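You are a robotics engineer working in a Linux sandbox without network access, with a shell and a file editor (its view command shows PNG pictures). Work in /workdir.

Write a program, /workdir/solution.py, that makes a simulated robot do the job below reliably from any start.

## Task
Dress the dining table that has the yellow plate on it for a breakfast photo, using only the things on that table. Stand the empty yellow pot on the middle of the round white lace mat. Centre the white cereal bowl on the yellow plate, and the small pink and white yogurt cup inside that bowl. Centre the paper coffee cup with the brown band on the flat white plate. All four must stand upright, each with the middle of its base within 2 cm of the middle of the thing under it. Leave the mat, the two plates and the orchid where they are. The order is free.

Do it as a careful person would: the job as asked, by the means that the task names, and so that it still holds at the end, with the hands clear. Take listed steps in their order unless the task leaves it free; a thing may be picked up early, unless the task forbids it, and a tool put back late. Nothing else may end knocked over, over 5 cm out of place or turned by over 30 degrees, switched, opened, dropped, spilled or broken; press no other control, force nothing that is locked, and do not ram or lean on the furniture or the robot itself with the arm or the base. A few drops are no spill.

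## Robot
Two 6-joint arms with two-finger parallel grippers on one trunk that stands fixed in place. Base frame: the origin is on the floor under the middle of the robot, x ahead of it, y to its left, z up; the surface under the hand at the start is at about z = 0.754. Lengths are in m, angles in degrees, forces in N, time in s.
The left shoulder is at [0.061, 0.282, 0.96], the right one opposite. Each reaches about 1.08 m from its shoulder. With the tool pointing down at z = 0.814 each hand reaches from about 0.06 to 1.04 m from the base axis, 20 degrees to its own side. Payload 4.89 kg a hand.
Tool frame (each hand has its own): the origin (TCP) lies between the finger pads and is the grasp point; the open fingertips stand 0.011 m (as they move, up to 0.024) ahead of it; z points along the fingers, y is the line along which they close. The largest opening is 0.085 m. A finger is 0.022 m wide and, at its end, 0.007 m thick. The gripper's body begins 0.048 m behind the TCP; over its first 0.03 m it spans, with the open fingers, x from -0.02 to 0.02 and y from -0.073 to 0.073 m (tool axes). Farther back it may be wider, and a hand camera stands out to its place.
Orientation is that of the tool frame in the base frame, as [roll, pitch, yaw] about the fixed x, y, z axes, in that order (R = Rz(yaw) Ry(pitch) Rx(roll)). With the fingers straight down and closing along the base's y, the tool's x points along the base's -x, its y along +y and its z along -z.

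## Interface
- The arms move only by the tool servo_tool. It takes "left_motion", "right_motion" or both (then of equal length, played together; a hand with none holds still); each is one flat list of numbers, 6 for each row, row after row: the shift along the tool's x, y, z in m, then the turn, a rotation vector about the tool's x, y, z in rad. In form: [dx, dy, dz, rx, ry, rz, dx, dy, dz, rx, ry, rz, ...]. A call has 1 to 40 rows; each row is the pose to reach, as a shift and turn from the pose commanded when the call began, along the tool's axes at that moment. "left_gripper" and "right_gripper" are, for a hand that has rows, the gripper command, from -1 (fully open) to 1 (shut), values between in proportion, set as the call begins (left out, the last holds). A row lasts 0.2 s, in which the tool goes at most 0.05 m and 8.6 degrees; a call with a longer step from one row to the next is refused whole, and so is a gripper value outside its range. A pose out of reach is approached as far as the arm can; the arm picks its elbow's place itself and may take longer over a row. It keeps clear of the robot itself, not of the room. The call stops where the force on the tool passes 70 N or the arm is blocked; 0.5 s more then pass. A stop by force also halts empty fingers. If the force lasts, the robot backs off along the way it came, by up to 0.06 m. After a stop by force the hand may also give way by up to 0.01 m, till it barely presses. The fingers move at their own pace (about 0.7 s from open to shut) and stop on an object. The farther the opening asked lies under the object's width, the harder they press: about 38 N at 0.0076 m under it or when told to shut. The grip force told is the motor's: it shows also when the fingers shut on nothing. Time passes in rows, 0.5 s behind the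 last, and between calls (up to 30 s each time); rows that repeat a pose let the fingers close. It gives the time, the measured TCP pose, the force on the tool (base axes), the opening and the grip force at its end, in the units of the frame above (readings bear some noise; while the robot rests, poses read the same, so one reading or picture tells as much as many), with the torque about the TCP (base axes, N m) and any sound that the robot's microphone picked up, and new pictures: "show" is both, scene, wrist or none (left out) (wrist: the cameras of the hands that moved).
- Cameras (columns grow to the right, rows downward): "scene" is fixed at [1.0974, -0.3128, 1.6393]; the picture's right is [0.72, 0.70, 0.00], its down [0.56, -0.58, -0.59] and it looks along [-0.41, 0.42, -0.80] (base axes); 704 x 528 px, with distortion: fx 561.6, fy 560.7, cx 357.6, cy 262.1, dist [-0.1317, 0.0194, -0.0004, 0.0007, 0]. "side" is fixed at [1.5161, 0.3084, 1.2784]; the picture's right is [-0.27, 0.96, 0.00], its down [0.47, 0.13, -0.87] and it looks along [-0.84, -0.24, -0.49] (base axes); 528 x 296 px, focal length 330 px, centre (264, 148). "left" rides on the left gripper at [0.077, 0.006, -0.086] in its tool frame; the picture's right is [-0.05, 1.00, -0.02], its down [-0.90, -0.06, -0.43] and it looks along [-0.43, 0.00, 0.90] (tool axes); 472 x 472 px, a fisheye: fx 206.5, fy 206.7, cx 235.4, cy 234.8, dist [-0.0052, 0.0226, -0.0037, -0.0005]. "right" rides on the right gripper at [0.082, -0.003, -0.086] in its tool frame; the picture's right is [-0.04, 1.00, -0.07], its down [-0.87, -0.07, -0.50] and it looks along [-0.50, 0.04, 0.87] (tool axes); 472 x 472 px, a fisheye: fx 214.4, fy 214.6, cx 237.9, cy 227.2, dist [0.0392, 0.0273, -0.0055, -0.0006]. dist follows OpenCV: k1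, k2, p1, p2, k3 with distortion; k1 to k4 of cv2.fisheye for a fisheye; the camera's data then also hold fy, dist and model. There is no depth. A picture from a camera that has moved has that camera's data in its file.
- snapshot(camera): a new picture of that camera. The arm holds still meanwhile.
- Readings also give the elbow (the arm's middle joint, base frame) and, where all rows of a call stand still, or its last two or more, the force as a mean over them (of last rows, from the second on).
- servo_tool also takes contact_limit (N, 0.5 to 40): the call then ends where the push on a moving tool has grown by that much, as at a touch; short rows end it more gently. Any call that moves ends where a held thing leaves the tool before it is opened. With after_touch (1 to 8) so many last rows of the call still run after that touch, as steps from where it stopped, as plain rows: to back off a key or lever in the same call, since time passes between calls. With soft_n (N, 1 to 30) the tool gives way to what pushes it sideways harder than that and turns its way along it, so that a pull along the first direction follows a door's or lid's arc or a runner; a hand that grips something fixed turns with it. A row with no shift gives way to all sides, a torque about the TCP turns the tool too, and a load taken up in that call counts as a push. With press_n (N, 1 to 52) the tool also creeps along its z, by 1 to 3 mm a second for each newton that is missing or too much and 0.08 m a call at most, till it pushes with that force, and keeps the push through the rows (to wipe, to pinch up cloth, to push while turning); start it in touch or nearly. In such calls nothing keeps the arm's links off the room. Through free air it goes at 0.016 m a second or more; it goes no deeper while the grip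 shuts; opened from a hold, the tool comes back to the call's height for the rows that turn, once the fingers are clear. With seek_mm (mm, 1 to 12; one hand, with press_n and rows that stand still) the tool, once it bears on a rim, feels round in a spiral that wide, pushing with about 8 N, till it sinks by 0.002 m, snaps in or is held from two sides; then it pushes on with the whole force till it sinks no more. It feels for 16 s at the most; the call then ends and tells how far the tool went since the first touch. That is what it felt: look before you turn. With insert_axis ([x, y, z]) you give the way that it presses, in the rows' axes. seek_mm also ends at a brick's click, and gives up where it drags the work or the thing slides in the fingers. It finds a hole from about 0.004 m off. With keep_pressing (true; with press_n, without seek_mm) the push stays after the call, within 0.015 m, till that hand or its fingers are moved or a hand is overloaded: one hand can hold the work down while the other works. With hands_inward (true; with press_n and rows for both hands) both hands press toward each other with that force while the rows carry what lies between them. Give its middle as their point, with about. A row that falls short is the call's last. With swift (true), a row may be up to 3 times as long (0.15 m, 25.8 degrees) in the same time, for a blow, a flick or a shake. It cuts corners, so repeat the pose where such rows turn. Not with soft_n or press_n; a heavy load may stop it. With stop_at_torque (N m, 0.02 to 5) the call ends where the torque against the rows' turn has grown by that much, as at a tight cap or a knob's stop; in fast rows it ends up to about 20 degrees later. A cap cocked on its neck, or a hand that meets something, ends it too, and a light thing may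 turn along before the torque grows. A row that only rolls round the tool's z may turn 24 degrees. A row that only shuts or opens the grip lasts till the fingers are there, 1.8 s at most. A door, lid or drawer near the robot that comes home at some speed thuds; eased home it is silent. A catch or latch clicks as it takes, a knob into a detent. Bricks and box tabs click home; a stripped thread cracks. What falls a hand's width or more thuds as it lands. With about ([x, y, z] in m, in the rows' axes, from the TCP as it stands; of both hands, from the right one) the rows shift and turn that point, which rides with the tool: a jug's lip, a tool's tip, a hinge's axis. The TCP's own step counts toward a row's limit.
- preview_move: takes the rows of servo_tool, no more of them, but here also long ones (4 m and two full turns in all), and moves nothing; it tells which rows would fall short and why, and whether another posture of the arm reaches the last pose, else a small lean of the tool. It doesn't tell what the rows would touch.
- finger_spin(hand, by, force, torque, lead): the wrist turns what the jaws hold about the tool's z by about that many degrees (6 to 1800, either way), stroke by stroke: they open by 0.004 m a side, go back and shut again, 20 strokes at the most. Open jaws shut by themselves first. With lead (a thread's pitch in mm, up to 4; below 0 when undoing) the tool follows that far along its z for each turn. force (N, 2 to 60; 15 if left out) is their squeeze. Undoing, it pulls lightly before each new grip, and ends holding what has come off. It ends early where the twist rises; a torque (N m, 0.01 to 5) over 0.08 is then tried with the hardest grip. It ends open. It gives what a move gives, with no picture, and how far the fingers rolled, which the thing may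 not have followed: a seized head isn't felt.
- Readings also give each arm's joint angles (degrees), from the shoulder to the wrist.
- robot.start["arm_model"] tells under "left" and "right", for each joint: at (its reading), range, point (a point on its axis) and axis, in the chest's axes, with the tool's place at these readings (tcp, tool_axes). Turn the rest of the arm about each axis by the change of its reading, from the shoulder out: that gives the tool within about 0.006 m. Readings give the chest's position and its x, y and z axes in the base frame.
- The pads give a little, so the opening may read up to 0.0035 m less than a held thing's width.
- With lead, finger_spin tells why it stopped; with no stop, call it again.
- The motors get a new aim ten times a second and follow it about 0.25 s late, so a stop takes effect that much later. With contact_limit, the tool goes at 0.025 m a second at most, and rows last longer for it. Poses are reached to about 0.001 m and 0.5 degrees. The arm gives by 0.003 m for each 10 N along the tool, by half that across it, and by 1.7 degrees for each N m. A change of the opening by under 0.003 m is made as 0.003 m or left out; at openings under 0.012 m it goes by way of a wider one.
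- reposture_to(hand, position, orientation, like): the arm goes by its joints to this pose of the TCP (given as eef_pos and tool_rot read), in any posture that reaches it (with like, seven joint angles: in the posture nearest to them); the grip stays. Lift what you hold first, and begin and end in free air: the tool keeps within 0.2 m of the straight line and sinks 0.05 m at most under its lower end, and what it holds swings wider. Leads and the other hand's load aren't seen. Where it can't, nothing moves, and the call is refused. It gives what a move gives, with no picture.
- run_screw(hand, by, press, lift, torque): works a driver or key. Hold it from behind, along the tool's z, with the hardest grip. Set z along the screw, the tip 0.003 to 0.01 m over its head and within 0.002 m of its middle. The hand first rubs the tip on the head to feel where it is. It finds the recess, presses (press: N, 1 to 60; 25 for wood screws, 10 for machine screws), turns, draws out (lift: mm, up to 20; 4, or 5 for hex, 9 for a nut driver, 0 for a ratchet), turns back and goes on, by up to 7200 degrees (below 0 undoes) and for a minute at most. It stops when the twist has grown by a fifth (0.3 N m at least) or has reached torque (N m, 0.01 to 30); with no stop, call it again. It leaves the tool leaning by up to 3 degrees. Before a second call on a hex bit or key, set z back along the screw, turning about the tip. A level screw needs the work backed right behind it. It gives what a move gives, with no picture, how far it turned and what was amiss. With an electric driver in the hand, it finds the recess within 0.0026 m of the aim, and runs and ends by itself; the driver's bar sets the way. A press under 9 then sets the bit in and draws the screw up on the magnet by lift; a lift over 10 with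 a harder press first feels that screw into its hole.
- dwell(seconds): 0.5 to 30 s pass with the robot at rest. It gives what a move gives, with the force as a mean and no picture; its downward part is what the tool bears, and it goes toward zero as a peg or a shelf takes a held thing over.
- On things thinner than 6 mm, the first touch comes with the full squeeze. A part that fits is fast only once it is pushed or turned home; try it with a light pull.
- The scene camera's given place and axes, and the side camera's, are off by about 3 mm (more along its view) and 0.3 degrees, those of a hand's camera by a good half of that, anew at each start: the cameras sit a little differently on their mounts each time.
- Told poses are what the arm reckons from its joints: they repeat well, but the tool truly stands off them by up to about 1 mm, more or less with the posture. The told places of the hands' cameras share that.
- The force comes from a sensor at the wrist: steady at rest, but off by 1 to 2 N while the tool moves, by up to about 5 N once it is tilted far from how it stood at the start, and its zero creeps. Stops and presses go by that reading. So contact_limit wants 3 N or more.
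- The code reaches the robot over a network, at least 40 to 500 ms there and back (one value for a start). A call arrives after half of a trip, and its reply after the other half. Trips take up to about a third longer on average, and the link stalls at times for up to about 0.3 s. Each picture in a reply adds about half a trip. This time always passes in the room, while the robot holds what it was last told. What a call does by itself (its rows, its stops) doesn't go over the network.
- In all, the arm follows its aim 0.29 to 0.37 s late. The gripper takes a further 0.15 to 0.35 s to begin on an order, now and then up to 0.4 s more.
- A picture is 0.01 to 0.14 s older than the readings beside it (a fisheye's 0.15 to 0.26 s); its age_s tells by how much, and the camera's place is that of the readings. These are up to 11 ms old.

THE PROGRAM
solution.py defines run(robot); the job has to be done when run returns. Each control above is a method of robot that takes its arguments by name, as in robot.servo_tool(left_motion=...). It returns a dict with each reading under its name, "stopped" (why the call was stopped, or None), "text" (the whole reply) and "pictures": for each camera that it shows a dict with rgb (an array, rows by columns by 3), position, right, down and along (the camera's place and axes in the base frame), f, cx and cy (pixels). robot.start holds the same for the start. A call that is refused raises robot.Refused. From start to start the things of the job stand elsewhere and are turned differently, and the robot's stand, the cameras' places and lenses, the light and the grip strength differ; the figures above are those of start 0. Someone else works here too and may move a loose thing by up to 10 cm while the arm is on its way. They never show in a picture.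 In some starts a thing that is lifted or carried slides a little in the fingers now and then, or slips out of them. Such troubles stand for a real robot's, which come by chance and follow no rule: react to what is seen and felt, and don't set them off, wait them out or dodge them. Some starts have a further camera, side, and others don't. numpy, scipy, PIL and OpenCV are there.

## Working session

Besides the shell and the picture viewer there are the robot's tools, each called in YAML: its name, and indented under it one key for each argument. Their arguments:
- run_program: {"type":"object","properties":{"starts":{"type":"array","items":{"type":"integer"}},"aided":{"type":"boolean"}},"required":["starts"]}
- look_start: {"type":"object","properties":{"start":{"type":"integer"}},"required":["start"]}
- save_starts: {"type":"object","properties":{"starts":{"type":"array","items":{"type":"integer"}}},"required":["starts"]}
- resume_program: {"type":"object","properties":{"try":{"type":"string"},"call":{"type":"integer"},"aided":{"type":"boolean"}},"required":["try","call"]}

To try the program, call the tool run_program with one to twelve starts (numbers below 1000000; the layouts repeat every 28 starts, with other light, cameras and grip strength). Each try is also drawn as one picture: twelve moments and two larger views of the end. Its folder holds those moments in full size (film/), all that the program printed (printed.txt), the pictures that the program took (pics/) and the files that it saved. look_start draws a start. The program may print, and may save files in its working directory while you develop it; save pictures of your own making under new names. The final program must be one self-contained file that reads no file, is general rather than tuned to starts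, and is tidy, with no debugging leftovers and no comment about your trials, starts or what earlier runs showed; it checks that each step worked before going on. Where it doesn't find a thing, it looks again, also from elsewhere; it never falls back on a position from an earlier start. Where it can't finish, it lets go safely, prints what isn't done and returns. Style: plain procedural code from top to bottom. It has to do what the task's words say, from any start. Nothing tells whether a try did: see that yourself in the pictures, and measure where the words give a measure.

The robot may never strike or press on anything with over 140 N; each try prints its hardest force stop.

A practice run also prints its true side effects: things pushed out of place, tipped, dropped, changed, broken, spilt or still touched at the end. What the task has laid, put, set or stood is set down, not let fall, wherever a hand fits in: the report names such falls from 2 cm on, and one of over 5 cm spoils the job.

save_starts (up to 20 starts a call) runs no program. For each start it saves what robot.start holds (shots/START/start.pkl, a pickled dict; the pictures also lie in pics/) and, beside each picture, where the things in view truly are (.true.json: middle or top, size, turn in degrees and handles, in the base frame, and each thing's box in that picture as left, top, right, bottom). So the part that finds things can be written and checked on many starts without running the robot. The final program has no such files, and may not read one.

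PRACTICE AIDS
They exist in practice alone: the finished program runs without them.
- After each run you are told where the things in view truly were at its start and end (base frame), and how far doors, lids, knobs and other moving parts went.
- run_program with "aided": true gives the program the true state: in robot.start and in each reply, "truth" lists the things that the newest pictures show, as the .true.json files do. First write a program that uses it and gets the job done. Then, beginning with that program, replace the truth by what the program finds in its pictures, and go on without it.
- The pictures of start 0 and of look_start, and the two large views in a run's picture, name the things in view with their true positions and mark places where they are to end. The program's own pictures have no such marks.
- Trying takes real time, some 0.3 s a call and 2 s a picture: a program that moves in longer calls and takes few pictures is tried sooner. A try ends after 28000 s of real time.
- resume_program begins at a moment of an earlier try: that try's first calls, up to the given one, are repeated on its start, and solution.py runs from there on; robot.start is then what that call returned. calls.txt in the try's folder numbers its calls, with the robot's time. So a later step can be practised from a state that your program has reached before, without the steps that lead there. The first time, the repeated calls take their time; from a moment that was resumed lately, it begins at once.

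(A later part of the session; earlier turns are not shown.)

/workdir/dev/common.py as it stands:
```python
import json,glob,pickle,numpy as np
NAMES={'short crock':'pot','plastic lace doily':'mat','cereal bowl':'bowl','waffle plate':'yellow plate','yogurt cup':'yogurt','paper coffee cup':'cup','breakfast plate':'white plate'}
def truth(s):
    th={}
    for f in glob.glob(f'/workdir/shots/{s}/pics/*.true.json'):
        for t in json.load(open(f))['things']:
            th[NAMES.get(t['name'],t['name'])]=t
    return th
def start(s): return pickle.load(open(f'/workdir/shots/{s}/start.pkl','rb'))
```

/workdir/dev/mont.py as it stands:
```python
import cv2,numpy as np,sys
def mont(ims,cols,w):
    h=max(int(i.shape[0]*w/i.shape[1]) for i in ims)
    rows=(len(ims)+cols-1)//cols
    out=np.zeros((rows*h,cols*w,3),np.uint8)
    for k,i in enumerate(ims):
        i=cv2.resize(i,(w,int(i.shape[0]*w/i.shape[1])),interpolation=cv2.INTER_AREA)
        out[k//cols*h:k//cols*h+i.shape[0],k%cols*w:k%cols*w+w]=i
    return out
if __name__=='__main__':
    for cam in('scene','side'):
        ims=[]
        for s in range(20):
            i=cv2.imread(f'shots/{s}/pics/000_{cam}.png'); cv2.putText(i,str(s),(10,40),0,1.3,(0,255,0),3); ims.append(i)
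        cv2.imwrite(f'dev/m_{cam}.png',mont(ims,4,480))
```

```bash
cd /workdir/runs/003_start0; ls . film | head -30; ls pics | wc -l; sed -e 's/the force on the tool changed.*got/TOUCH/' -e 's/\[[-0-9., ]*\] [0-9.]*$//' -e "s/'centre': //; s/'foot_top_z': //" printed.txt | grep -v -E "^(left|right|chest)" | head -75 | cut -c1-700
```

```text
.:
calls.txt
film
film.png
log.pkl
pics
printed.txt
solution.py

film:
00_0s.png
01_12s.png
02_27s.png
03_41s.png
04_52s.png
05_65s.png
06_83s.png
07_93s.png
08_102s.png
09_117s.png
10_132s.png
11_144s.png
136
{'stopped': None, 'text': 'left hand would fall short: row 2 (row 2: joint 3 at its end (1 is at the shoulder); short by 0.284 m and 0.0 degrees; no clear posture reaches the last pose from here)', 'left hand would fall short': 'row 2 (row 2: joint 3 at its end (1 is at the shoulder); short by 0.284 m and 0.0 degrees; no clear posture reaches the last pose from here)', 'truth': [{'name': 'short crock', [0.794, -0.213, 0.815], 'size': [0.101, 0.096, 0.121], 'yaw': -175.0, 'tilt': 0, [0.754, 0.875]}, {'name': 'plastic lace doily', 'centre': [0.949, -0.054, 0.755], 'size': [0.248, 0.248, 0.001], 'yaw': -175.0, 'tilt': 0, 'foot_top_z': [0.754, 0.755]}, {'name': 'cereal bowl', 'centre': [1.027, 0
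   TRUE bowl {[1.027, 0.209, 0.779], 'tilt': 0, 'yaw': -175.0, [0.754, 0.804]}
grip 0.035 None F [0.1, 0.2, 0.0] M [-0.03, 0.01, 0.0] op 0.0347 0.1 2.5
bowl view err [ 0.2 -0.6  0.5] None F [-0.6, 1.8, -0.3] M [-0.22, -0.06, -0.17] op 0.0347 0.0 
bowl hover err [-0.   0.4 -0.9] None F [0.5, 1.4, -0.5] M [-0.17, 0.03, -0.12] op 0.0347 0.1 
bowl down err [-0.7  0.8  0.4] None F [-0.9, 1.1, -0.6] M [-0.14, -0.12, -0.1] op 0.0347 0.1 
grip 0 None F [-0.5, 1.0, 0.7] M [-0.06, -0.2, -0.09] op 0.0029 32.6 14.2
bowl gripped err [-0.  -0.1  0.8] None F [-0.9, 1.4, 2.7] M [-0.01, -0.11, -0.08] op 0.0029 32.6 
   TRUE bowl {[1.028, 0.212, 0.783], 'tilt': 6, 'yaw': -170.0, [0.749, 0.818]}
bowl lift err [ 0.2  0.2 -1.2] None F [-0.5, 0.8, -1.7] M [-0.11, -0.1, -0.09] op 0.0029 32.4 
   TRUE bowl {[1.029, 0.213, 0.816], 'tilt': 6, 'yaw': -170.0, [0.782, 0.85]}
[-0.4, 0.9, -1.5]
bowl over err [ 0.3 -0.6  0.4] None F [-0.5, 1.1, -0.8] M [-0.13, -0.02, -0.1] op 0.0029 32.4 
   TRUE bowl {[0.783, 0.202, 0.818], 'tilt': 6, 'yaw': -170.0, [0.784, 0.852]}
bowl set err [ 0.4 -0.1  3.8] stopped in row 12 (left hand): TOUCH F [-0.2, 1.4, 0.4] M [-0.1, 0.0, -0.13] op 0.0029 32.8 
   TRUE bowl {[0.783, 0.202, 0.787], 'tilt': 6, 'yaw': -170.0, [0.753, 0.821]}
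clock: 27.0
stopped in row 12 (left hand): TOUCH
dict_keys(['stopped', 'text', 'clock', 'left_eef_pos', 'left_tool_rot', 'left_force', 'left_wrist_torque', 'left_opening', 'left_grip_force', 'left_joint angles', 'left_elbow', 'right_eef_pos', 'right_tool_rot', 'right_force', 'right_wrist_torque', 'right_opening', 'right_grip_force', 'right_joint angles', 'right_elbow', "left joints allow a turn about the tool's z of", 'chest position', 'chest axes', 'stopped in row 12 (left hand)', 'truth', 'pictures']) ['scene', 'left']
grip 0.035 None F [-0.9, 1.4, 0.1] M [-0.16, -0.08, -0.11] op 0.0347 0.1 29.3
bowl away err [-1.1  0.7 -1. ] None F [-0.8, 1.4, -0.9] M [-0.16, -0.12, -0.14] op 0.0347 0.1 
   TRUE bowl {[0.781, 0.202, 0.783], 'tilt': 0, 'yaw': -170.0, [0.758, 0.808]}
   TRUE yellow plate {[0.783, 0.203, 0.762], 'tilt': 0, 'yaw': -175.0, [0.754, 0.77]}
home err [ 0.8 -0.2  0.9] None F [-0.6, 0.0, -0.5] M [0.02, -0.08, 0.0] op 0.0347 0.0 
   TRUE yogurt {[0.895, 0.37, 0.785], 'tilt': 0, 'yaw': -175.0, [0.754, 0.816]}
grip 0.085 None F [-0.5, -0.1, -0.5] M [0.03, -0.08, -0.01] op 0.0851 0.1 37.6
yogurt view err [ 0.5 -1.  -0. ] None F [-0.9, 0.7, 0.0] M [-0.12, -0.12, -0.03] op 0.0851 0.2 
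yogurt hover err [-0.2  0.2 -0.1] None F [-0.1, 1.4, -0.3] M [-0.18, -0.01, -0.05] op 0.0851 0.2 
yogurt down err [-0.1  0.2  0.2] None F [-0.5, 1.0, 0.7] M [-0.13, -0.06, -0.03] op 0.0851 0.0 
grip 0.072 None F [-0.3, 1.0, 0.2] M [-0.13, -0.04, -0.04] op 0.072 0.1 48.8
grip 0.069 None F [-0.3, 1.0, 0.3] M [-0.13, -0.03, -0.03] op 0.0691 0.2 50.3
grip 0.066 None F [-0.3, 0.6, 0.5] M [-0.1, -0.03, -0.02] op 0.0672 2.1 51.8
grip 0.063 None F [-0.5, 0.9, 1.2] M [-0.14, -0.04, -0.02] op 0.0664 9.2 53.7
grip 0.06 None F [-1.0, 0.7, 3.5] M [-0.06, -0.03, -0.02] op 0.0656 18.6 55.5
yogurt gripped err [ 0.2 -0.4  1.5] None F [-1.7, 0.9, 4.9] M [-0.2, -0.03, -0.04] op 0.0656 18.4 
   TRUE yogurt {[0.895, 0.37, 0.786], 'tilt': 1, 'yaw': -176.0, [0.754, 0.817]}
yogurt lift err [-0.2  0.2 -2.9] None F [-0.1, 0.0, -1.4] M [-0.01, -0.04, -0.01] op 0.0656 18.2 
   TRUE yogurt {[0.895, 0.371, 0.856], 'tilt': 0, 'yaw': -176.0, [0.825, 0.887]}
[-0.2, -0.1, -1.4]
yogurt over err [ 0.1 -0.3  0. ] None F [-0.2, 0.3, -0.9] M [-0.03, -0.01, -0.01] op 0.0653 17.3 
   TRUE yogurt {[0.781, 0.201, 0.859], 'tilt': 0, 'yaw': -176.0, [0.828, 0.89]}
yogurt set err [0.6 0.1 3.4] stopped in row 24 (left hand): TOUCH F [-0.5, 0.9, 0.8] M [-0.15, -0.07, -0.02] op 0.0656 18.3 
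   TRUE yogurt {[0.781, 0.202, 0.793], 'tilt': 0, 'yaw': -176.0, [0.762, 0.825]}
grip 0.085 None F [-0.5, 0.9, 0.2] M [-0.13, -0.06, -0.02] op 0.0848 0.0 73.1
yogurt away err [-0.  -0.3 -0.3] None F [-0.7, 0.6, -0.9] M [-0.09, -0.09, -0.04] op 0.0848 0.1 
   TRUE yogurt {[0.781, 0.201, 0.793], 'tilt': 0, 'yaw': -176.0, [0.762, 0.824]}
   TRUE bowl {[0.781, 0.201, 0.783], 'tilt': 0, 'yaw': -170.0, [0.758, 0.808]}
home err [1.1 1.3 1.1] None F [-1.0, 0.2, -0.9] M [-0.02, -0.13, 0.01] op 0.0848 0.1 
   TRUE pot {[0.794, -0.213, 0.815], 'tilt': 0, 'yaw': -175.0, [0.754, 0.875]}
grip 0.035 None F [-1.3, -0.3, -0.3] M [0.05, -0.2, 0.0] op 0.0352 0.0 80.8
pot view err [0.1 0.1 0.3] None F [-1.6, -0.4, -1.8] M [0.03, -0.31, 0.06] op 0.0352 0.1 
pot hover err [-0.1 -0.5  0.2] None F [-1.3, 0.1, -2.3] M [-0.05, -0.28, 0.03] op 0.0352 0.0 
pot down err [ 0.  -0.6 -0.1] None F [-1.7, 0.0, -1.8] M [-0.05, -0.31, 0.03] op 0.0352 0.0 
grip 0 None F [-1.6, 0.4, 2.4] M [0.45, -0.46, 0.06] op 0.0115 37.5 91.3
pot gripped err [0.3 0.9 3. ] None F [-1.7, 0.2, 7.6] M [0.72, -0.57, 0.07] op 0.0112 37.7 
   TRUE pot {[0.797, -0.216, 0.817], 'tilt': 2, 'yaw': 179.0, [0.754, 0.88]}
pot lift err [ 0.1 -0.5 -5.3] None F [-1.2, 0.3, -1.9] M [-0.08, -0.23, 0.01] op 0.0096 36.8 
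   TRUE pot {[0.793, -0.224, 0.823], 'tilt': 10, 'yaw': -178.0, [0.753, 0.894]}
[-1.3, -0.2, -1.4]
pot over err [ 0.6 -0.3  0.5] None F [-1.4, -0.9, -2.6] M [0.05, -0.29, 0.06] op 0.0096 37.9 
   TRUE pot {[0.951, -0.052, 0.83], 'tilt': 9, 'yaw': -178.0, [0.761, 0.899]}
pot set err [ 0.5 -0.6 16.8] stopped in row 5 (right hand): TOUCH F [-1.1, -0.3, -0.4] M [0.04, -0.26, 0.01] op 0.0096 37.9 
   TRUE pot {[0.951, -0.052, 0.821], 'tilt': 9, 'yaw': -179.0, [0.753, 0.89]}
grip 0.035 None F [-1.7, -0.4, -1.3] M [-0.01, -0.27, 0.05] op 0.0352 0.1 104.3
pot away err [ 0.4  0.5 -0.2] None F [-1.1, -0.5, -1.4] M [0.05, -0.21, 0.04] op 0.0352 0.1 
   TRUE pot {[0.947, -0.057, 0.816], 'tilt': 0, 'yaw': 177.0, [0.755, 0.876]}
   TRUE mat {[0.949, -0.054, 0.755], 'tilt': 0, 'yaw': -175.0, [0.754, 0.755]}
home err [ 0.  -1.1  1.2] None F [-1.4, 0.0, -0.4] M [0.0, -0.2, 0.0] op 0.0352 0.1 
   TRUE cup {[0.591, -0.21, 0.808], 'tilt': 0, 'yaw': -175.0, [0.754, 0.863]}
grip 0.035 None F [-1.5, 0.2, -0.6] M [-0.04, -0.24, 0.0] op 0.0352 0.0 112.0
cup view err [-0.3 -0.2  0.7] None F [-1.1, 0.2, -0.4] M [-0.02, -0.15, 0.0] op 0.0352 0.1 
cup hover err [ 0.7  0.4 -0.1] None F [-1.1, 0.5, -0.6] M [-0.08, -0.17, -0.01] op 0.0352 0.1 
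cup down err [-0.4 -0.3 -0.6] None F [-1.5, 0.4, -0.8] M [-0.06, -0.23, 0.0] op 0.0352 0.0 
grip 0 None F [-1.2, 0.1, -0.2] M [-0.01, -0.24, 0.01] op 0.0064 36.9 123.7
cup gripped err [0.5 0.2 0.1] None F [-1.2, -1.1, 0.8] M [0.08, -0.3, 0.0] op 0.0064 36.6 
```

View /workdir/runs/003_start0/film.png

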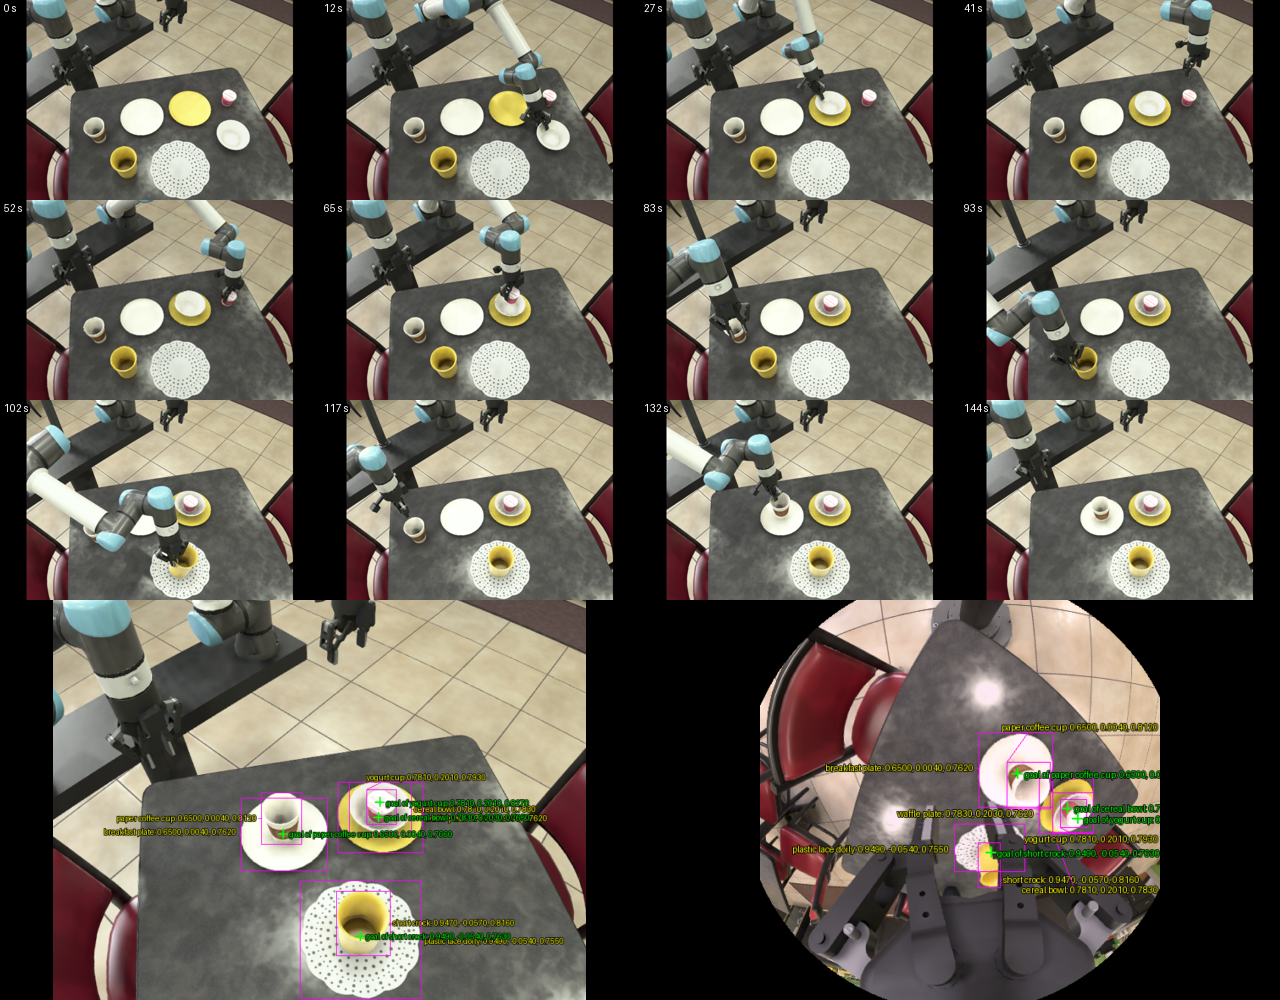

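```bash
cd /workdir; cat > /tmp/d.py <<'E'
import pickle,cv2,sys,numpy as np
sys.path.insert(0,'dev')
from mont import mont
L=pickle.load(open('runs/003_start0/log.pkl','rb'))
ims=[]
for tag,r in L:
    if tag.split()[-1] in('view','hover','lift','over'):
        for c in('left','right'):
            if c in r['pictures']:
                i=r['pictures'][c]['rgb'][...,::-1].copy(); cv2.putText(i,tag,(5,20),0,.7,(0,255,0),2); ims.append(i)
cv2.imwrite('dev/v.png',mont(ims,4,380))
for tag,r in L:
    if tag.split()[-1] in('down','set'):
        h='left' if 'left' in r['pictures'] else 'right'
        print(tag,r[h+'_joint angles'])
print({k:(v if k!='rgb' else v.dtype) for k,v in L[1][1]['pictures']['left'].items()})
E
python3 /tmp/d.py
```

```text
bowl down [4.4, 61.5, 0.0, 63.3, 159.6, 89.8, 89.4]
bowl set [7.6, 39.9, 0.0, 111.6, 186.5, 91.8, 91.9]
yogurt down [-6.1, 53.0, 0.0, 65.5, 128.7, 89.0, -5.9]
yogurt set [7.0, 42.7, 0.0, 84.0, 136.7, 91.2, 6.7]
pot down [6.0, 36.2, 0.0, 94.5, 153.5, 100.7, 24.1]
pot set [16.5, 62.7, 0.0, 41.0, 124.3, 104.7, 34.2]
cup down [9.2, 16.2, 0.0, 120.3, 143.7, 91.3, -81.0]
cup set [27.6, 33.9, 0.0, 90.8, 131.0, 93.5, -62.6]
{'position': array([0.805 , 0.1517, 1.0023]), 'right': array([-0.8238,  0.1231, -0.5532]), 'down': array([-0.1178,  0.9176,  0.3795]), 'along': array([ 0.5544,  0.3778, -0.7416]), 'f': 206.5, 'cx': 235.4, 'cy': 234.8, 'fy': 206.7, 'dist': array([-0.0052,  0.0226, -0.0037, -0.0005]), 'model': 'fisheye', 'age_s': 0.186, 'rgb': dtype('uint8')}
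```

View /workdir/dev/v.png

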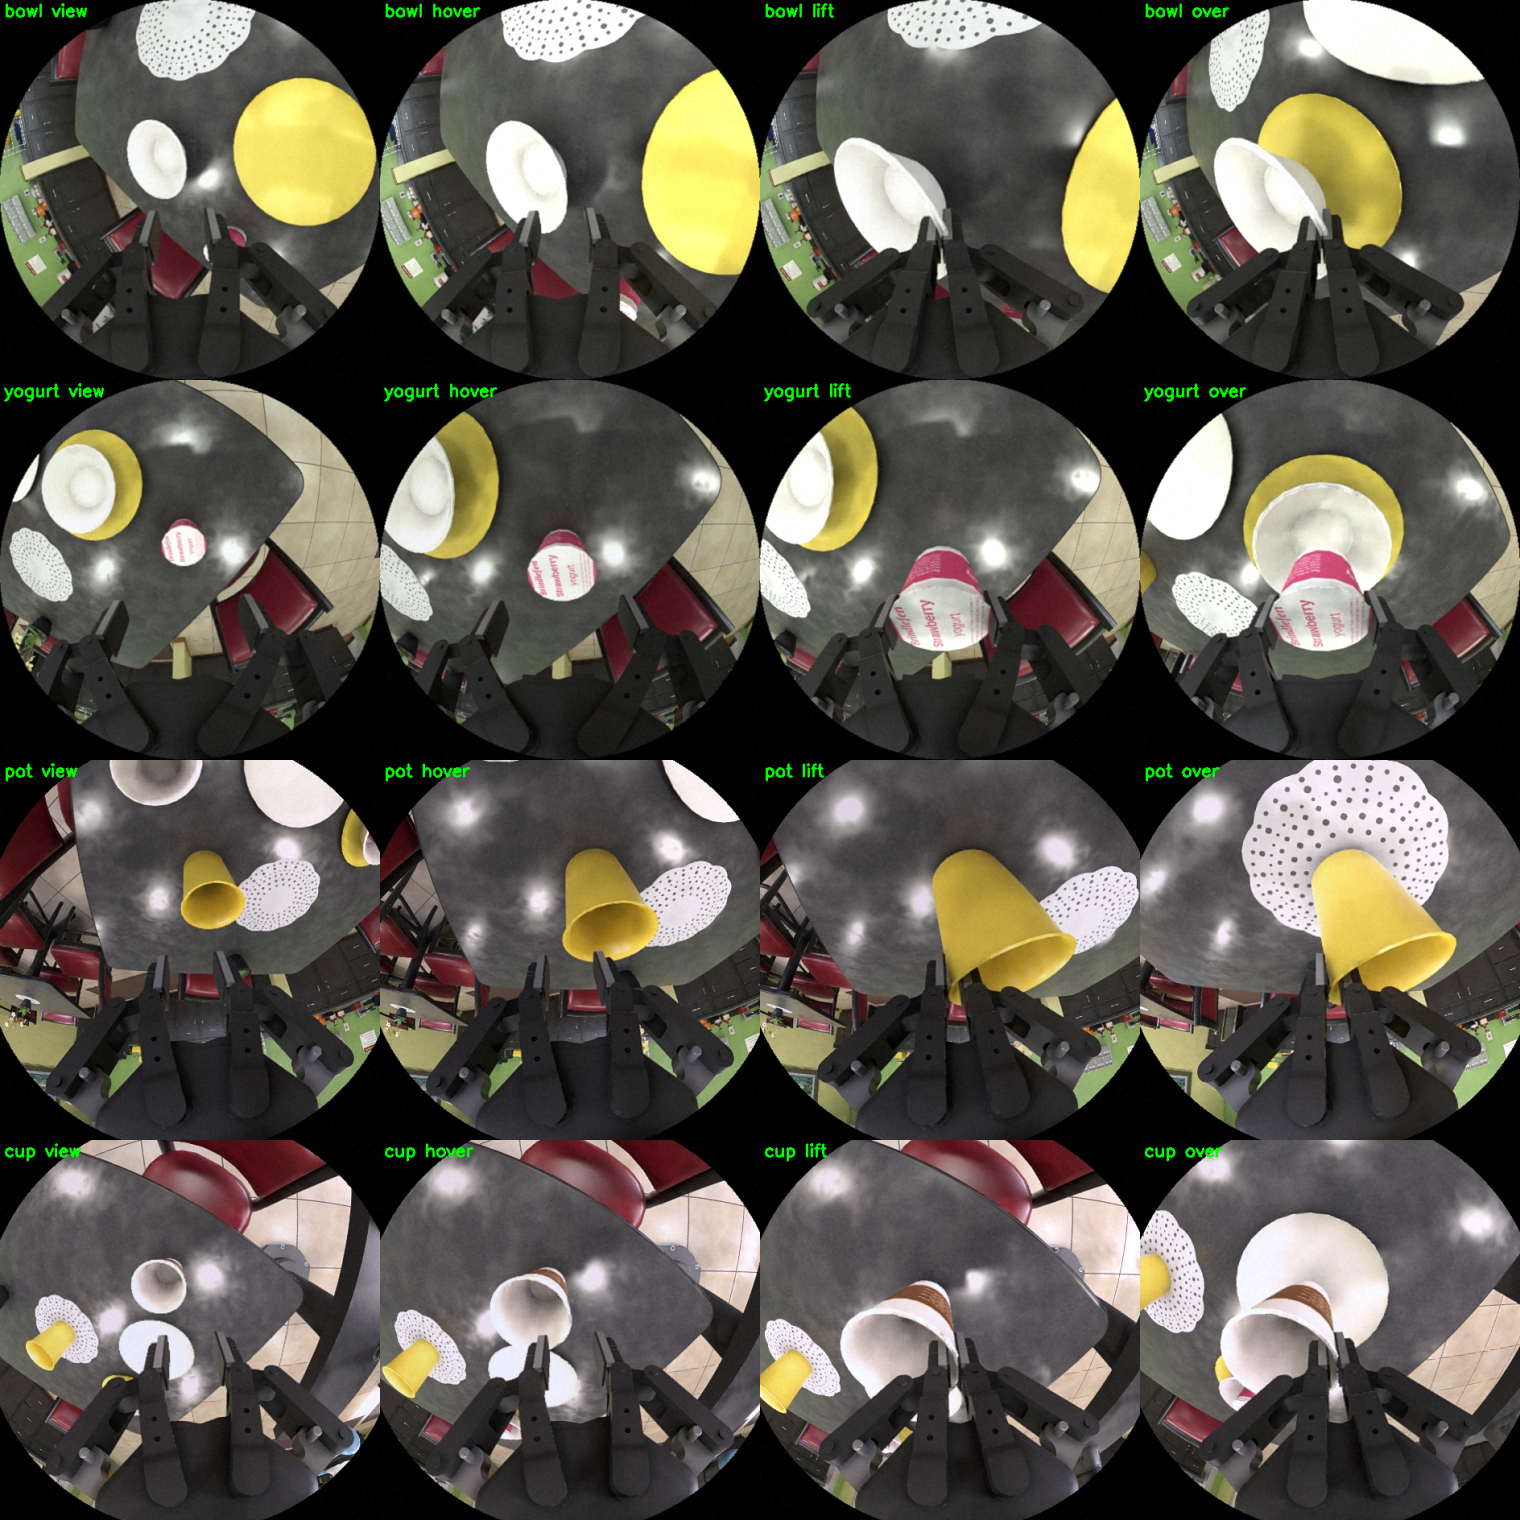

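```bash
cd /workdir; cat > dev/p0_head.py <<'E'
"""Dress the breakfast table: bowl on the yellow plate, yogurt in the bowl, pot on the mat, cup on the white plate.

Every thing is a round shape whose outline is fitted to the edges in the pictures of all cameras.
Open things are pinched by the rim, the yogurt is taken gently round its top, and all are set down by touch.
"""
import cv2
import numpy as np
from scipy.spatial.transform import Rotation

UP = np.array([0.0, 0.0, 1.0])

# What goes on what, in the order of work.
JOBS = {"bowl": "yellow plate", "yogurt": "bowl", "pot": "mat", "cup": "white plate"}

# Usual sizes (m), refined from the pictures. floor: height of the surface that bears another thing.
# wall: radius at the foot and under the lip, as shares of the rim's. band: colour, and its ends as shares of the height.
# rough: how far the outline strays from the model. vary: share by which the size may differ.
SHAPES = {
    "yellow plate": dict(colour="yellow", radius=0.105, height=0.015, floor=0.004, rough=0.001, vary=0.02),
    "white plate": dict(colour="white", radius=0.105, height=0.015, floor=0.004, rough=0.001, vary=0.02),
    "mat": dict(colour="white", radius=0.1215, height=0.001, floor=0.001, rough=0.0025, vary=0.02),
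    "bowl": dict(colour="white", radius=0.070, height=0.049, floor=0.004, rough=0.001, vary=0.02),
    "pot": dict(colour="yellow", radius=0.047, height=0.115, wall=(0.82, 0.87), rough=0.001, vary=0.05),
    "cup": dict(colour="white", radius=0.042, height=0.107, wall=(0.68, 0.95), band=("brown", 0.25, 0.76),
                rough=0.001, vary=0.02),
    "yogurt": dict(colour="white", radius=0.034, height=0.061, wall=(0.74, 0.92), band=("pink", 0.12, 0.80),
                   rough=0.001, vary=0.02),
}
HUES = {"yellow": (52, 20), "brown": (22, 17), "pink": (340, 25)}  # middle and half width, degrees
E
cat > dev/p1_see.py <<'E'


# ---------------------------------------------------------------- pictures

def make_view(camera, picture, balls):
    """A picture with its colour maps and edge maps; balls are the parts of the robot that may hide things."""
    rgb = picture["rgb"].astype(np.float32)
    low, high = rgb.min(axis=2), rgb.max(axis=2)
    grey = (high - low < 0.3 * high) & (low > 30) & (high < 250)
    if grey.any():
        cast = np.median(rgb[grey] / rgb[grey].mean(axis=1, keepdims=True), axis=0)
        rgb = np.where(low[..., None] > 240, rgb, rgb / cast)
    rgb = cv2.GaussianBlur(rgb, (0, 0), 0.7)
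    hue, saturation, high = cv2.split(cv2.cvtColor(rgb, cv2.COLOR_RGB2HSV))
    low = rgb.min(axis=2)
    colours = {"white": np.clip((low - 90) / 60, 0, 1) * (saturation < 0.3)}
    for colour, (middle, width) in HUES.items():
        near = np.abs((hue - middle + 180) % 360 - 180) < width
        colours[colour] = (near & (saturation > 0.25) & (high > 30)).astype(np.float32)
    slopes = [cv2.Sobel(layer, cv2.CV_32F, 1 - k, k, scale=1 / 8) for layer in (low, high - low) for k in (0, 1)]
    position = np.array(picture["position"], float)
    balls = balls[np.linalg.norm(balls[:, :3] - position, axis=1) > balls[:, 3] + 0.03]
    return dict(picture, camera=camera, position=position, colours=colours, slopes=np.dstack(slopes), balls=balls,
                axes=np.array([picture["right"], picture["down"], picture["along"]], float))


def project(view, points):
    """Pixels of base-frame points, and whether they lie in the picture."""
    local = (points - view["position"]) @ view["axes"].T
    aside = np.hypot(local[..., 0], local[..., 1]) + 1e-9
    rows, columns = view["rgb"].shape[:2]
    k = np.zeros(5) if view.get("dist") is None else view["dist"]
    if view.get("model") == "fisheye":
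        t = np.arctan2(aside, local[..., 2])
        bent = t * np.polyval([k[3], k[2], k[1], k[0], 1], t * t)
        inside = (t < 1.4) & (bent * view["f"] < 0.48 * max(rows, columns))
    else:
        t = np.minimum(aside / np.maximum(local[..., 2], 1e-6), 1.5)
        bent = t * np.polyval([k[4], k[1], k[0], 1], t * t)
        inside = t < 1.5
    u = view["cx"] + view["f"] * local[..., 0] * bent / aside
    v = view["cy"] + view.get("fy", view["f"]) * local[..., 1] * bent / aside
    return np.stack([u, v], axis=-1), inside & (u > 2) & (u < columns - 3) & (v > 2) & (v < rows - 3)


def sample(image, pixels):
    """The image's values at a two-dimensional array of pixels."""
    return cv2.remap(image, pixels.astype(np.float32), None, cv2.INTER_LINEAR)


# ---------------------------------------------------------------- shape models
# A model is a vector: the foot's x, y, z; rim radius; height; tilt about x and y; two numbers for ovality.

def new_model(name, foot):
    return np.r_[foot, SHAPES[name]["radius"], SHAPES[name]["height"], np.zeros(4)]


def model_axes(model):
    return Rotation.from_rotvec([model[5], model[6], 0]).as_matrix()


def model_points(model, marks):
    """Base-frame points of marks, which are rows of (angle, share of the radius, share of the height)."""
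    angle, out, up = marks[:, :3].T
    radius = model[3] * out * (1 + model[7] * np.cos(2 * angle) + model[8] * np.sin(2 * angle))
    return model[:3] + np.c_[radius * np.cos(angle), radius * np.sin(angle), model[4] * up] @ model_axes(model).T


def mark_rows(*columns):
    return np.stack(np.broadcast_arrays(*columns), axis=1).astype(float)


def outline(name, model, eye):
    """Marks on the edges that face the eye, and marks on surfaces with the colour that they should show.

    An edge's row goes on with a small step along it (angle, radius, height), which has the thing's colour on its
    left as seen from the eye, and with 0 for white or 1 for any other colour.
    """
    shape = SHAPES[name]
    tinted = shape["colour"] != "white"
    around = np.linspace(0, 2 * np.pi, 48 if "wall" in shape else 72, endpoint=False)
    edges = [mark_rows(around, 1, 1, 0.01, 0, 0, tinted)]
    patches = [(shape["colour"], mark_rows(around[::2], 0.9, 1))]
    if "wall" in shape:
        foot, flare = shape["wall"][0], shape["wall"][1] - shape["wall"][0]
        x, y, z = (eye - model[:3]) @ model_axes(model)
        facing = np.arctan2(y, x)
        span = np.arccos(np.clip(model[3] * (foot + flare * z / model[4]) / np.hypot(x, y), -1, 1))
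        if span > 0.7:
            front = facing + np.linspace(-0.8, 0.8, 14) * span
            colour, lower, upper = shape.get("band", (shape["colour"], 0.0, 0.9))
            up = np.linspace(lower + 0.08, upper - 0.08, 8)
            for way in (1, -1):
                edges.append(mark_rows(facing + way * span, foot + flare * up, up, 0, way * flare * 0.01, way * 0.01, 1))
            if "band" in shape:
                edges.append(mark_rows(front, foot + flare * lower, lower, -0.01, 0, 0, 0))
                edges.append(mark_rows(front, foot + flare * upper, upper, 0.01, 0, 0, 0))
            else:
                edges.append(mark_rows(front, foot, 0.01, 0.01, 0, 0, 1))
            up = np.resize(up[[1, 3, 6]], len(front))
            patches.append((colour, mark_rows(front, foot + flare * up, up)))
    return np.vstack(edges), patches


def behind_disc(eye, points, model, up, radius):
    """Whether the sight lines to points pass through a disc on a model's axis, at a share of its height."""
    axis = model_axes(model)[:, 2]
    middle = model[:3] + axis * model[4] * up
    share = (middle - eye) @ axis / ((points - eye) @ axis - 1e-12)
    return (share > 0) & (share < 0.999) & (np.linalg.norm(eye + share[:, None] * (points - eye) - middle, axis=1) < radius)


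def in_sight(view, points, model, others):
    """Which points of a model are in the picture and hidden neither by its own top, other things nor the robot."""
    eye = view["position"]
    clear = project(view, points)[1] & ~behind_disc(eye, points, model, 1, model[3] + 0.002)
    for other in others:
        for up in np.linspace(1, 0.1, 1 + int(other[4] / 0.02)):
            clear &= ~behind_disc(eye, points, other, up, other[3] * (0.65 + 0.35 * up) + 0.003)
    rays, balls = points - eye, view["balls"][:, :3] - eye
    share = np.clip(rays @ balls.T / (rays ** 2).sum(axis=1, keepdims=True), 0, 1)
    gaps = np.linalg.norm(share[..., None] * rays[:, None] - balls, axis=2) - view["balls"][:, 3]
    return clear & (gaps > 0).all(axis=1)


def match_edges(view, shift, name, model, others, reach):
    """Seek the picture's edges within reach (m) of the model's outline, which the camera's own error shifts (px).

    Gives each outline point's miss (px), whether it found an edge, its normal, how it moves with the model's
    numbers, and the pixels per metre there; or None if too little of the outline is in sight.
    """
    marks = outline(name, model, view["position"])[0]
    marks = marks[in_sight(view, model_points(model, marks), model, others)]
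    if len(marks) < 15:
        return None
    points = model_points(model, marks)
    pixels = project(view, points)[0]
    along = project(view, model_points(model, marks[:, :3] + marks[:, 3:6]))[0] - pixels
    along /= np.linalg.norm(along, axis=1, keepdims=True) + 1e-12
    normal = np.c_[along[:, 1], -along[:, 0]]
    scale = view["f"] / np.linalg.norm(points - view["position"], axis=1).mean()
    width = max(2.0, reach * scale)
    steps = np.arange(-1.5 * width, 1.5 * width + 0.25, 0.25)
    slopes = sample(view["slopes"], (pixels + shift)[:, None] + steps[:, None] * normal[:, None])
    slopes = np.where(marks[:, 6, None, None] > 0, slopes[..., 2:], slopes[..., :2])
    strength = (slopes * normal[:, None]).sum(axis=2) - np.abs((slopes * along[:, None]).sum(axis=2))
    inner = strength[:, 1:-1]
    peaks = (inner >= strength[:, :-2]) & (inner > strength[:, 2:]) & (inner > 7)
    votes = peaks * np.sqrt(np.abs(inner)) * np.exp(-0.5 * (steps[1:-1] / width) ** 2)
    moves = [((project(view, model_points(model + 1e-4 * unit, marks))[0] - pixels) * normal).sum(axis=1) / 1e-4
             for unit in np.eye(len(model))]
    return steps[1:-1][votes.argmax(axis=1)], peaks.any(axis=1), normal, np.array(moves).T, scale


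def colour_match(view, shift, name, model, others):
    """How well (0 to 1) the model's surfaces show their colours."""
    match = 1.0
    for colour, marks in outline(name, model, view["position"])[1]:
        points = model_points(model, marks)
        points = points[in_sight(view, points, model, others)]
        if len(points) > 5:
            shown = sample(view["colours"][colour], (project(view, points)[0] + shift)[None]).mean()
            match = min(match, shown / 0.5)
    return match


def fit_model(views, name, guess, spread, others):
    """Fit a model to the edges in all views, keeping within about spread of the guess.

    Gives the model and, for each view that has it in sight, (camera, outline points in sight, share confirmed).
    """
    count = len(guess)
    model, shifts, support = guess.copy(), np.zeros((len(views), 2)), []
    for reach in (0.014, 0.012, 0.009, 0.006, 0.004, 0.004, 0.003, 0.003):
        stiffness = np.r_[1 / spread ** 2, np.ones(shifts.size)]
        rows, misses, support = [np.zeros((0, len(stiffness)))], [np.zeros(0)], []
        for k, view in enumerate(views):
            match = match_edges(view, shifts[k], name, model, others, reach)
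            if match is None:
                continue
            miss, found, normal, moves, scale = match
            own = slice(count + 2 * k, count + 2 * k + 2)
            mounting = np.hypot(0.003 * scale, np.radians(0.3) * view["f"])
            stiffness[own] = (mounting * (0.6 if view["camera"] in ("left", "right") else 1.0)) ** -2
            noise = np.hypot(0.6, SHAPES[name]["rough"] * scale)
            weight = found / (2 * noise) / np.hypot(1, miss / max(noise, 0.3 * reach * scale)) ** 2
            block = np.zeros((len(miss), len(stiffness)))
            block[:, :count], block[:, own] = moves, normal
            rows.append(block * weight[:, None])
            misses.append(miss * weight)
            support.append((k, len(miss), np.mean(found & (np.abs(miss) < 1.8 * noise))))
        rows, misses = np.vstack(rows), np.concatenate(misses)
        pull = stiffness * np.r_[guess - model, -shifts.ravel()]
        step = np.linalg.solve(rows.T @ rows + np.diag(stiffness), rows.T @ misses + pull)
        model, shifts = model + step[:count], shifts + step[count:].reshape(-1, 2)
    return model, [(views[k]["camera"], points, share * colour_match(views[k], shifts[k], name, model, others))
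                   for k, points, share in support]


def confidence(support):
    """The share of the outline in sight that the pictures confirm; a short stretch of outline counts for less."""
    return sum(points * share for _, points, share in support) / (10 + sum(points for _, points, _ in support))


def likely_places(views, name, level):
    """Places on the table where the views show a rim of the thing's size and colour, and its band."""
    shape, cell = SHAPES[name], 0.005
    grid = np.stack(np.meshgrid(np.arange(0.2, 1.4, cell), np.arange(-1.2, 1.2, cell), [level]), axis=-1)[:, :, 0]
    span = np.arange(-30, 31) * cell
    beyond = np.hypot(*np.meshgrid(span, span)) - shape["radius"]
    outside = (beyond > 0) & (beyond < 0.015)
    signs = [(shape["colour"], 1.0, (beyond < 0) & (beyond > -0.015))]
    if "band" in shape:
        signs.append((shape["band"][0], 0.5, beyond < 0))
    score = np.zeros(grid.shape[:2])
    for colour, up, inside in signs:
        kernel = inside / inside.sum() - outside / outside.sum()
        for view in views:
            pixels, shown = project(view, grid + UP * shape["height"] * up)
            from_above = sample(view["colours"][colour], pixels) * shown
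            score += np.maximum(cv2.filter2D(from_above, -1, kernel), 0) ** 1.5
    places = []
    for _ in range(5):
        places.append(grid[np.unravel_index(score.argmax(), score.shape)])
        score[np.linalg.norm(grid - places[-1], axis=2) < 0.03] = -1
    return places
E
cat > dev/t_find.py <<'E'
import sys,time; sys.path.insert(0,'dev')
from common import *
exec(open('dev/p0_head.py').read()+open('dev/p1_see.py').read())
cv2.setNumThreads(1)
cams=sys.argv[1].split(',')
res={n:[] for n in SHAPES}
t0=time.time()
for s in range(int(sys.argv[2]),int(sys.argv[3])):
    st=start(s); th=truth(s)
    views=[make_view(c,p,np.zeros((0,4))) for c,p in st['pictures'].items() if c in cams]
    for n,sh in SHAPES.items():
        c=[]
        for k,p in enumerate(likely_places(views,n,.754)):
            g=new_model(n,p); ov=.015 if sh['height']>.03 else .003
            m,sup=fit_model(views,n,g,np.array([.03,.03,.01,sh['radius']*sh['vary'],sh['height']*sh['vary'],1e-4,1e-4,ov,ov]),[])
            c.append((confidence(sup),k,m,sup))
        c.sort(key=lambda x:-x[0]); q,k,m,sup=c[0]; t=th[n]
        wrong=max([x[0] for x in c if np.linalg.norm(x[2][:2]-t['centre'][:2])>.015]+[0])
        e=np.r_[m[:2]-t['centre'][:2],m[2]-t['foot_top_z'][0],m[3]-sum(t['size'][:2])/4,m[2]+m[4]-t['foot_top_z'][1]]*1000
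        res[n].append(np.r_[e,q,wrong,min([x[1] for x in c if np.linalg.norm(x[2][:2]-t['centre'][:2])<.015]+[9])])
        if np.abs(e).max()>9 or q<.55: print(s,n,e.round(1),round(q,2),round(wrong,2),[(a,b,round(float(c),2)) for a,b,c in sup])
np.set_printoptions(precision=2,suppress=True,linewidth=150)
for n,r in res.items():
    r=np.array(r); print(n,'mean',r[:,:6].mean(0),'sd',r[:,:5].std(0),'minq %.2f maxwrong %.2f rank %d'%(r[:,5].min(),r[:,6].max(),r[:,7].max()))
print(time.time()-t0)
E
export OMP_NUM_THREADS=1 OPENBLAS_NUM_THREADS=1; python3 dev/t_find.py scene,side,left,right 0 40
python3 - <<'E'
import sys; sys.path.insert(0,'/workdir/dev')
from common import *
print({(c,p.get('model'),p['rgb'].shape) for s in range(40) for c,p in start(s)['pictures'].items()})
f=[start(s)['pictures'][c]['f'] for s in range(40) for c in('left','right')];print(min(f),max(f))
E
```

```text
1 mat [ 1.3 -5.4 -5.6  1.4 -5.6] 0.52 0.33 [('scene', 72, 1.0), ('right', 72, 0.0), ('left', 72, 0.33), ('side', 72, 0.81)]
5 pot [ 0.9 -0.9  5.3  1.   3.7] 0.35 0.04 [('scene', 74, 0.89), ('right', 78, 0.0), ('left', 78, 0.01), ('side', 78, 0.55)]
7 yellow plate [-5.6  1.8 -2.7  1.5 -3.7] 0.46 0.06 [('scene', 72, 1.0), ('right', 72, 0.03), ('left', 72, 0.0), ('side', 72, 0.89)]
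23 mat [-4.4  1.1  1.7  1.1  1.7] 0.55 0.26 [('scene', 72, 0.89), ('right', 72, 0.0), ('left', 72, 0.45), ('side', 72, 0.93)]
26 yogurt [-2.7 -3.1 -7.7  0.3 -8.9] 0.51 0.26 [('scene', 86, 0.88), ('right', 92, 0.37), ('left', 92, 0.5), ('side', 92, 0.36)]
30 yellow plate [-1.127e+02  9.207e+02  9.000e-01  0.000e+00 -1.000e-01] 0.21 0.21 [('left', 43, 0.26)]
30 white plate [138.3 194.1  -0.7  -0.3  -1.7] 0.96 0.96 [('scene', 72, 1.0), ('right', 49, 1.0), ('left', 72, 1.0), ('side', 72, 1.0)]
30 mat [-4.4  2.2  2.8  1.5  2.8] 0.55 0.34 [('scene', 72, 0.83), ('right', 72, 0.02), ('left', 72, 0.58), ('side', 72, 0.83)]
30 pot [-0.3  0.8  0.1 -0.  -2.9] 0.53 0.03 [('scene', 74, 0.78), ('right', 78, 0.0), ('left', 78, 0.67), ('side', 78, 0.74)]
32 pot [ 1.5  1.8 -1.3  0.6 -1.7] 0.5 0.24 [('scene', 76, 0.83), ('right', 78, 0.44), ('left', 78, 0.0), ('side', 78, 0.82)]
32 yogurt [ 4.   1.6 -2.2  0.3 -3.2] 0.54 0.32 [('scene', 92, 0.41), ('left', 86, 0.84), ('side', 92, 0.46)]
33 pot [-1.5  1.2  1.4  1.  -0.1] 0.55 0.23 [('scene', 68, 1.0), ('right', 78, 0.44), ('left', 78, 0.0), ('side', 78, 0.88)]
34 cup [ 2.   2.3 -1.2  1.3 -2.3] 0.55 0.25 [('scene', 92, 0.24), ('right', 72, 0.56), ('side', 92, 0.9)]
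35 yogurt [-0.4  0.9  1.6  0.4  0.1] 0.53 0.27 [('scene', 88, 0.92), ('right', 92, 0.09), ('left', 92, 0.82), ('side', 92, 0.36)]
yellow plate mean [-3.86 22.33 -2.08  0.52 -2.66  0.88] sd [ 17.48 143.86   1.88   0.41   1.81] minq 0.21 maxwrong 0.21 rank 4
white plate mean [ 2.29  4.23 -1.96 -0.02 -2.54  0.92] sd [21.82 30.42  1.55  0.28  1.44] minq 0.85 maxwrong 0.96 rank 1
mat mean [-1.3  -0.87 -0.04  1.9  -0.12  0.77] sd [1.74 1.7  2.   0.33 2.01] minq 0.52 maxwrong 0.47 rank 4
bowl mean [-0.77 -0.56 -2.35  4.7  -2.72  0.75] sd [2.03 1.5  2.11 0.25 2.16] minq 0.60 maxwrong 0.34 rank 0
pot mean [-0.46 -0.82 -0.72  1.02 -1.67  0.77] sd [1.43 1.53 1.94 0.36 1.64] minq 0.35 maxwrong 0.47 rank 2
cup mean [-0.62 -0.44  1.83  2.11 -0.08  0.8 ] sd [1.4  1.39 2.21 0.37 2.07] minq 0.55 maxwrong 0.58 rank 0
yogurt mean [-0.32 -0.41  0.2   0.45 -1.59  0.75] sd [2.17 1.59 2.87 0.13 2.74] minq 0.51 maxwrong 0.37 rank 0
96.76642537117004
{('scene', 'radial', (528, 704, 3)), ('side', None, (296, 528, 3)), ('right', 'fisheye', (472, 472, 3)), ('left', 'fisheye', (472, 472, 3))}
190.8 224.6
```

save_starts:
  starts: [40,41,42,43,44,45,46,47,48,49,50,51,52,53,54,55,56,57,58,59]

```text
shots/40: start.pkl, pics/000_scene.true.json, pics/000_right.true.json, pics/000_left.true.json, pics/000_side.true.json
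shots/41: start.pkl, pics/000_scene.true.json, pics/000_right.true.json, pics/000_left.true.json, pics/000_side.true.json
shots/42: start.pkl, pics/000_scene.true.json, pics/000_right.true.json, pics/000_left.true.json, pics/000_side.true.json
shots/43: start.pkl, pics/000_scene.true.json, pics/000_right.true.json, pics/000_left.true.json, pics/000_side.true.json
shots/44: start.pkl, pics/000_scene.true.json, pics/000_right.true.json, pics/000_left.true.json, pics/000_side.true.json
shots/45: start.pkl, pics/000_scene.true.json, pics/000_right.true.json, pics/000_left.true.json, pics/000_side.true.json
shots/46: start.pkl, pics/000_scene.true.json, pics/000_right.true.json, pics/000_left.true.json, pics/000_side.true.json
shots/47: start.pkl, pics/000_scene.true.json, pics/000_right.true.json, pics/000_left.true.json, pics/000_side.true.json
shots/48: start.pkl, pics/000_scene.true.json, pics/000_right.true.json, pics/000_left.true.json, pics/000_side.true.json
shots/49: start.pkl, pics/000_scene.true.json, pics/000_right.true.json, pics/000_left.true.json, pics/000_side.true.json
shots/50: start.pkl, pics/000_scene.true.json, pics/000_right.true.json, pics/000_left.true.json, pics/000_side.true.json
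shots/51: start.pkl, pics/000_scene.true.json, pics/000_right.true.json, pics/000_left.true.json, pics/000_side.true.json
shots/52: start.pkl, pics/000_scene.true.json, pics/000_right.true.json, pics/000_left.true.json, pics/000_side.true.json
shots/53: start.pkl, pics/000_scene.true.json, pics/000_right.true.json, pics/000_left.true.json, pics/000_side.true.json
shots/54: start.pkl, pics/000_scene.true.json, pics/000_right.true.json, pics/000_left.true.json, pics/000_side.true.json
shots/55: start.pkl, pics/000_scene.true.json, pics/000_right.true.json, pics/000_left.true.json, pics/000_side.true.json
shots/56: start.pkl, pics/000_scene.true.json, pics/000_right.true.json, pics/000_left.true.json, pics/000_side.true.json
shots/57: start.pkl, pics/000_scene.true.json, pics/000_right.true.json, pics/000_left.true.json, pics/000_side.true.json
shots/58: start.pkl, pics/000_scene.true.json, pics/000_right.true.json, pics/000_left.true.json, pics/000_side.true.json
shots/59: start.pkl, pics/000_scene.true.json, pics/000_right.true.json, pics/000_left.true.json, pics/000_side.true.json
```

save_starts:
  starts: [60,61,62,63,64,65,66,67,68,69,70,71,72,73,74,75,76,77,78,79]

```text
shots/60: start.pkl, pics/000_scene.true.json, pics/000_right.true.json, pics/000_left.true.json, pics/000_side.true.json
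shots/61: start.pkl, pics/000_scene.true.json, pics/000_right.true.json, pics/000_left.true.json, pics/000_side.true.json
shots/62: start.pkl, pics/000_scene.true.json, pics/000_right.true.json, pics/000_left.true.json, pics/000_side.true.json
shots/63: start.pkl, pics/000_scene.true.json, pics/000_right.true.json, pics/000_left.true.json, pics/000_side.true.json
shots/64: start.pkl, pics/000_scene.true.json, pics/000_right.true.json, pics/000_left.true.json, pics/000_side.true.json
shots/65: start.pkl, pics/000_scene.true.json, pics/000_right.true.json, pics/000_left.true.json, pics/000_side.true.json
shots/66: start.pkl, pics/000_scene.true.json, pics/000_right.true.json, pics/000_left.true.json, pics/000_side.true.json
shots/67: start.pkl, pics/000_scene.true.json, pics/000_right.true.json, pics/000_left.true.json, pics/000_side.true.json
shots/68: start.pkl, pics/000_scene.true.json, pics/000_right.true.json, pics/000_left.true.json, pics/000_side.true.json
shots/69: start.pkl, pics/000_scene.true.json, pics/000_right.true.json, pics/000_left.true.json, pics/000_side.true.json
shots/70: start.pkl, pics/000_scene.true.json, pics/000_right.true.json, pics/000_left.true.json, pics/000_side.true.json
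shots/71: start.pkl, pics/000_scene.true.json, pics/000_right.true.json, pics/000_left.true.json, pics/000_side.true.json
shots/72: start.pkl, pics/000_scene.true.json, pics/000_right.true.json, pics/000_left.true.json, pics/000_side.true.json
shots/73: start.pkl, pics/000_scene.true.json, pics/000_right.true.json, pics/000_left.true.json, pics/000_side.true.json
shots/74: start.pkl, pics/000_scene.true.json, pics/000_right.true.json, pics/000_left.true.json, pics/000_side.true.json
shots/75: start.pkl, pics/000_scene.true.json, pics/000_right.true.json, pics/000_left.true.json, pics/000_side.true.json
shots/76: start.pkl, pics/000_scene.true.json, pics/000_right.true.json, pics/000_left.true.json, pics/000_side.true.json
shots/77: start.pkl, pics/000_scene.true.json, pics/000_right.true.json, pics/000_left.true.json, pics/000_side.true.json
shots/78: start.pkl, pics/000_scene.true.json, pics/000_right.true.json, pics/000_left.true.json, pics/000_side.true.json
shots/79: start.pkl, pics/000_scene.true.json, pics/000_right.true.json, pics/000_left.true.json, pics/000_side.true.json
```

save_starts:
  starts: [80,81,82,83,84,85,86,87,88,89,90,91,92,93,94,95,96,97,98,99]

```text
shots/80: start.pkl, pics/000_scene.true.json, pics/000_right.true.json, pics/000_left.true.json, pics/000_side.true.json
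shots/81: start.pkl, pics/000_scene.true.json, pics/000_right.true.json, pics/000_left.true.json, pics/000_side.true.json
shots/82: start.pkl, pics/000_scene.true.json, pics/000_right.true.json, pics/000_left.true.json, pics/000_side.true.json
shots/83: start.pkl, pics/000_scene.true.json, pics/000_right.true.json, pics/000_left.true.json, pics/000_side.true.json
shots/84: start.pkl, pics/000_scene.true.json, pics/000_right.true.json, pics/000_left.true.json, pics/000_side.true.json
shots/85: start.pkl, pics/000_scene.true.json, pics/000_right.true.json, pics/000_left.true.json, pics/000_side.true.json
shots/86: start.pkl, pics/000_scene.true.json, pics/000_right.true.json, pics/000_left.true.json, pics/000_side.true.json
shots/87: start.pkl, pics/000_scene.true.json, pics/000_right.true.json, pics/000_left.true.json, pics/000_side.true.json
shots/88: start.pkl, pics/000_scene.true.json, pics/000_right.true.json, pics/000_left.true.json, pics/000_side.true.json
shots/89: start.pkl, pics/000_scene.true.json, pics/000_right.true.json, pics/000_left.true.json, pics/000_side.true.json
shots/90: start.pkl, pics/000_scene.true.json, pics/000_right.true.json, pics/000_left.true.json, pics/000_side.true.json
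shots/91: start.pkl, pics/000_scene.true.json, pics/000_right.true.json, pics/000_left.true.json, pics/000_side.true.json
shots/92: start.pkl, pics/000_scene.true.json, pics/000_right.true.json, pics/000_left.true.json, pics/000_side.true.json
shots/93: start.pkl, pics/000_scene.true.json, pics/000_right.true.json, pics/000_left.true.json, pics/000_side.true.json
shots/94: start.pkl, pics/000_scene.true.json, pics/000_right.true.json, pics/000_left.true.json, pics/000_side.true.json
shots/95: start.pkl, pics/000_scene.true.json, pics/000_right.true.json, pics/000_left.true.json, pics/000_side.true.json
shots/96: start.pkl, pics/000_scene.true.json, pics/000_right.true.json, pics/000_left.true.json, pics/000_side.true.json
shots/97: start.pkl, pics/000_scene.true.json, pics/000_right.true.json, pics/000_left.true.json, pics/000_side.true.json
shots/98: start.pkl, pics/000_scene.true.json, pics/000_right.true.json, pics/000_left.true.json, pics/000_side.true.json
shots/99: start.pkl, pics/000_scene.true.json, pics/000_right.true.json, pics/000_left.true.json, pics/000_side.true.json
```

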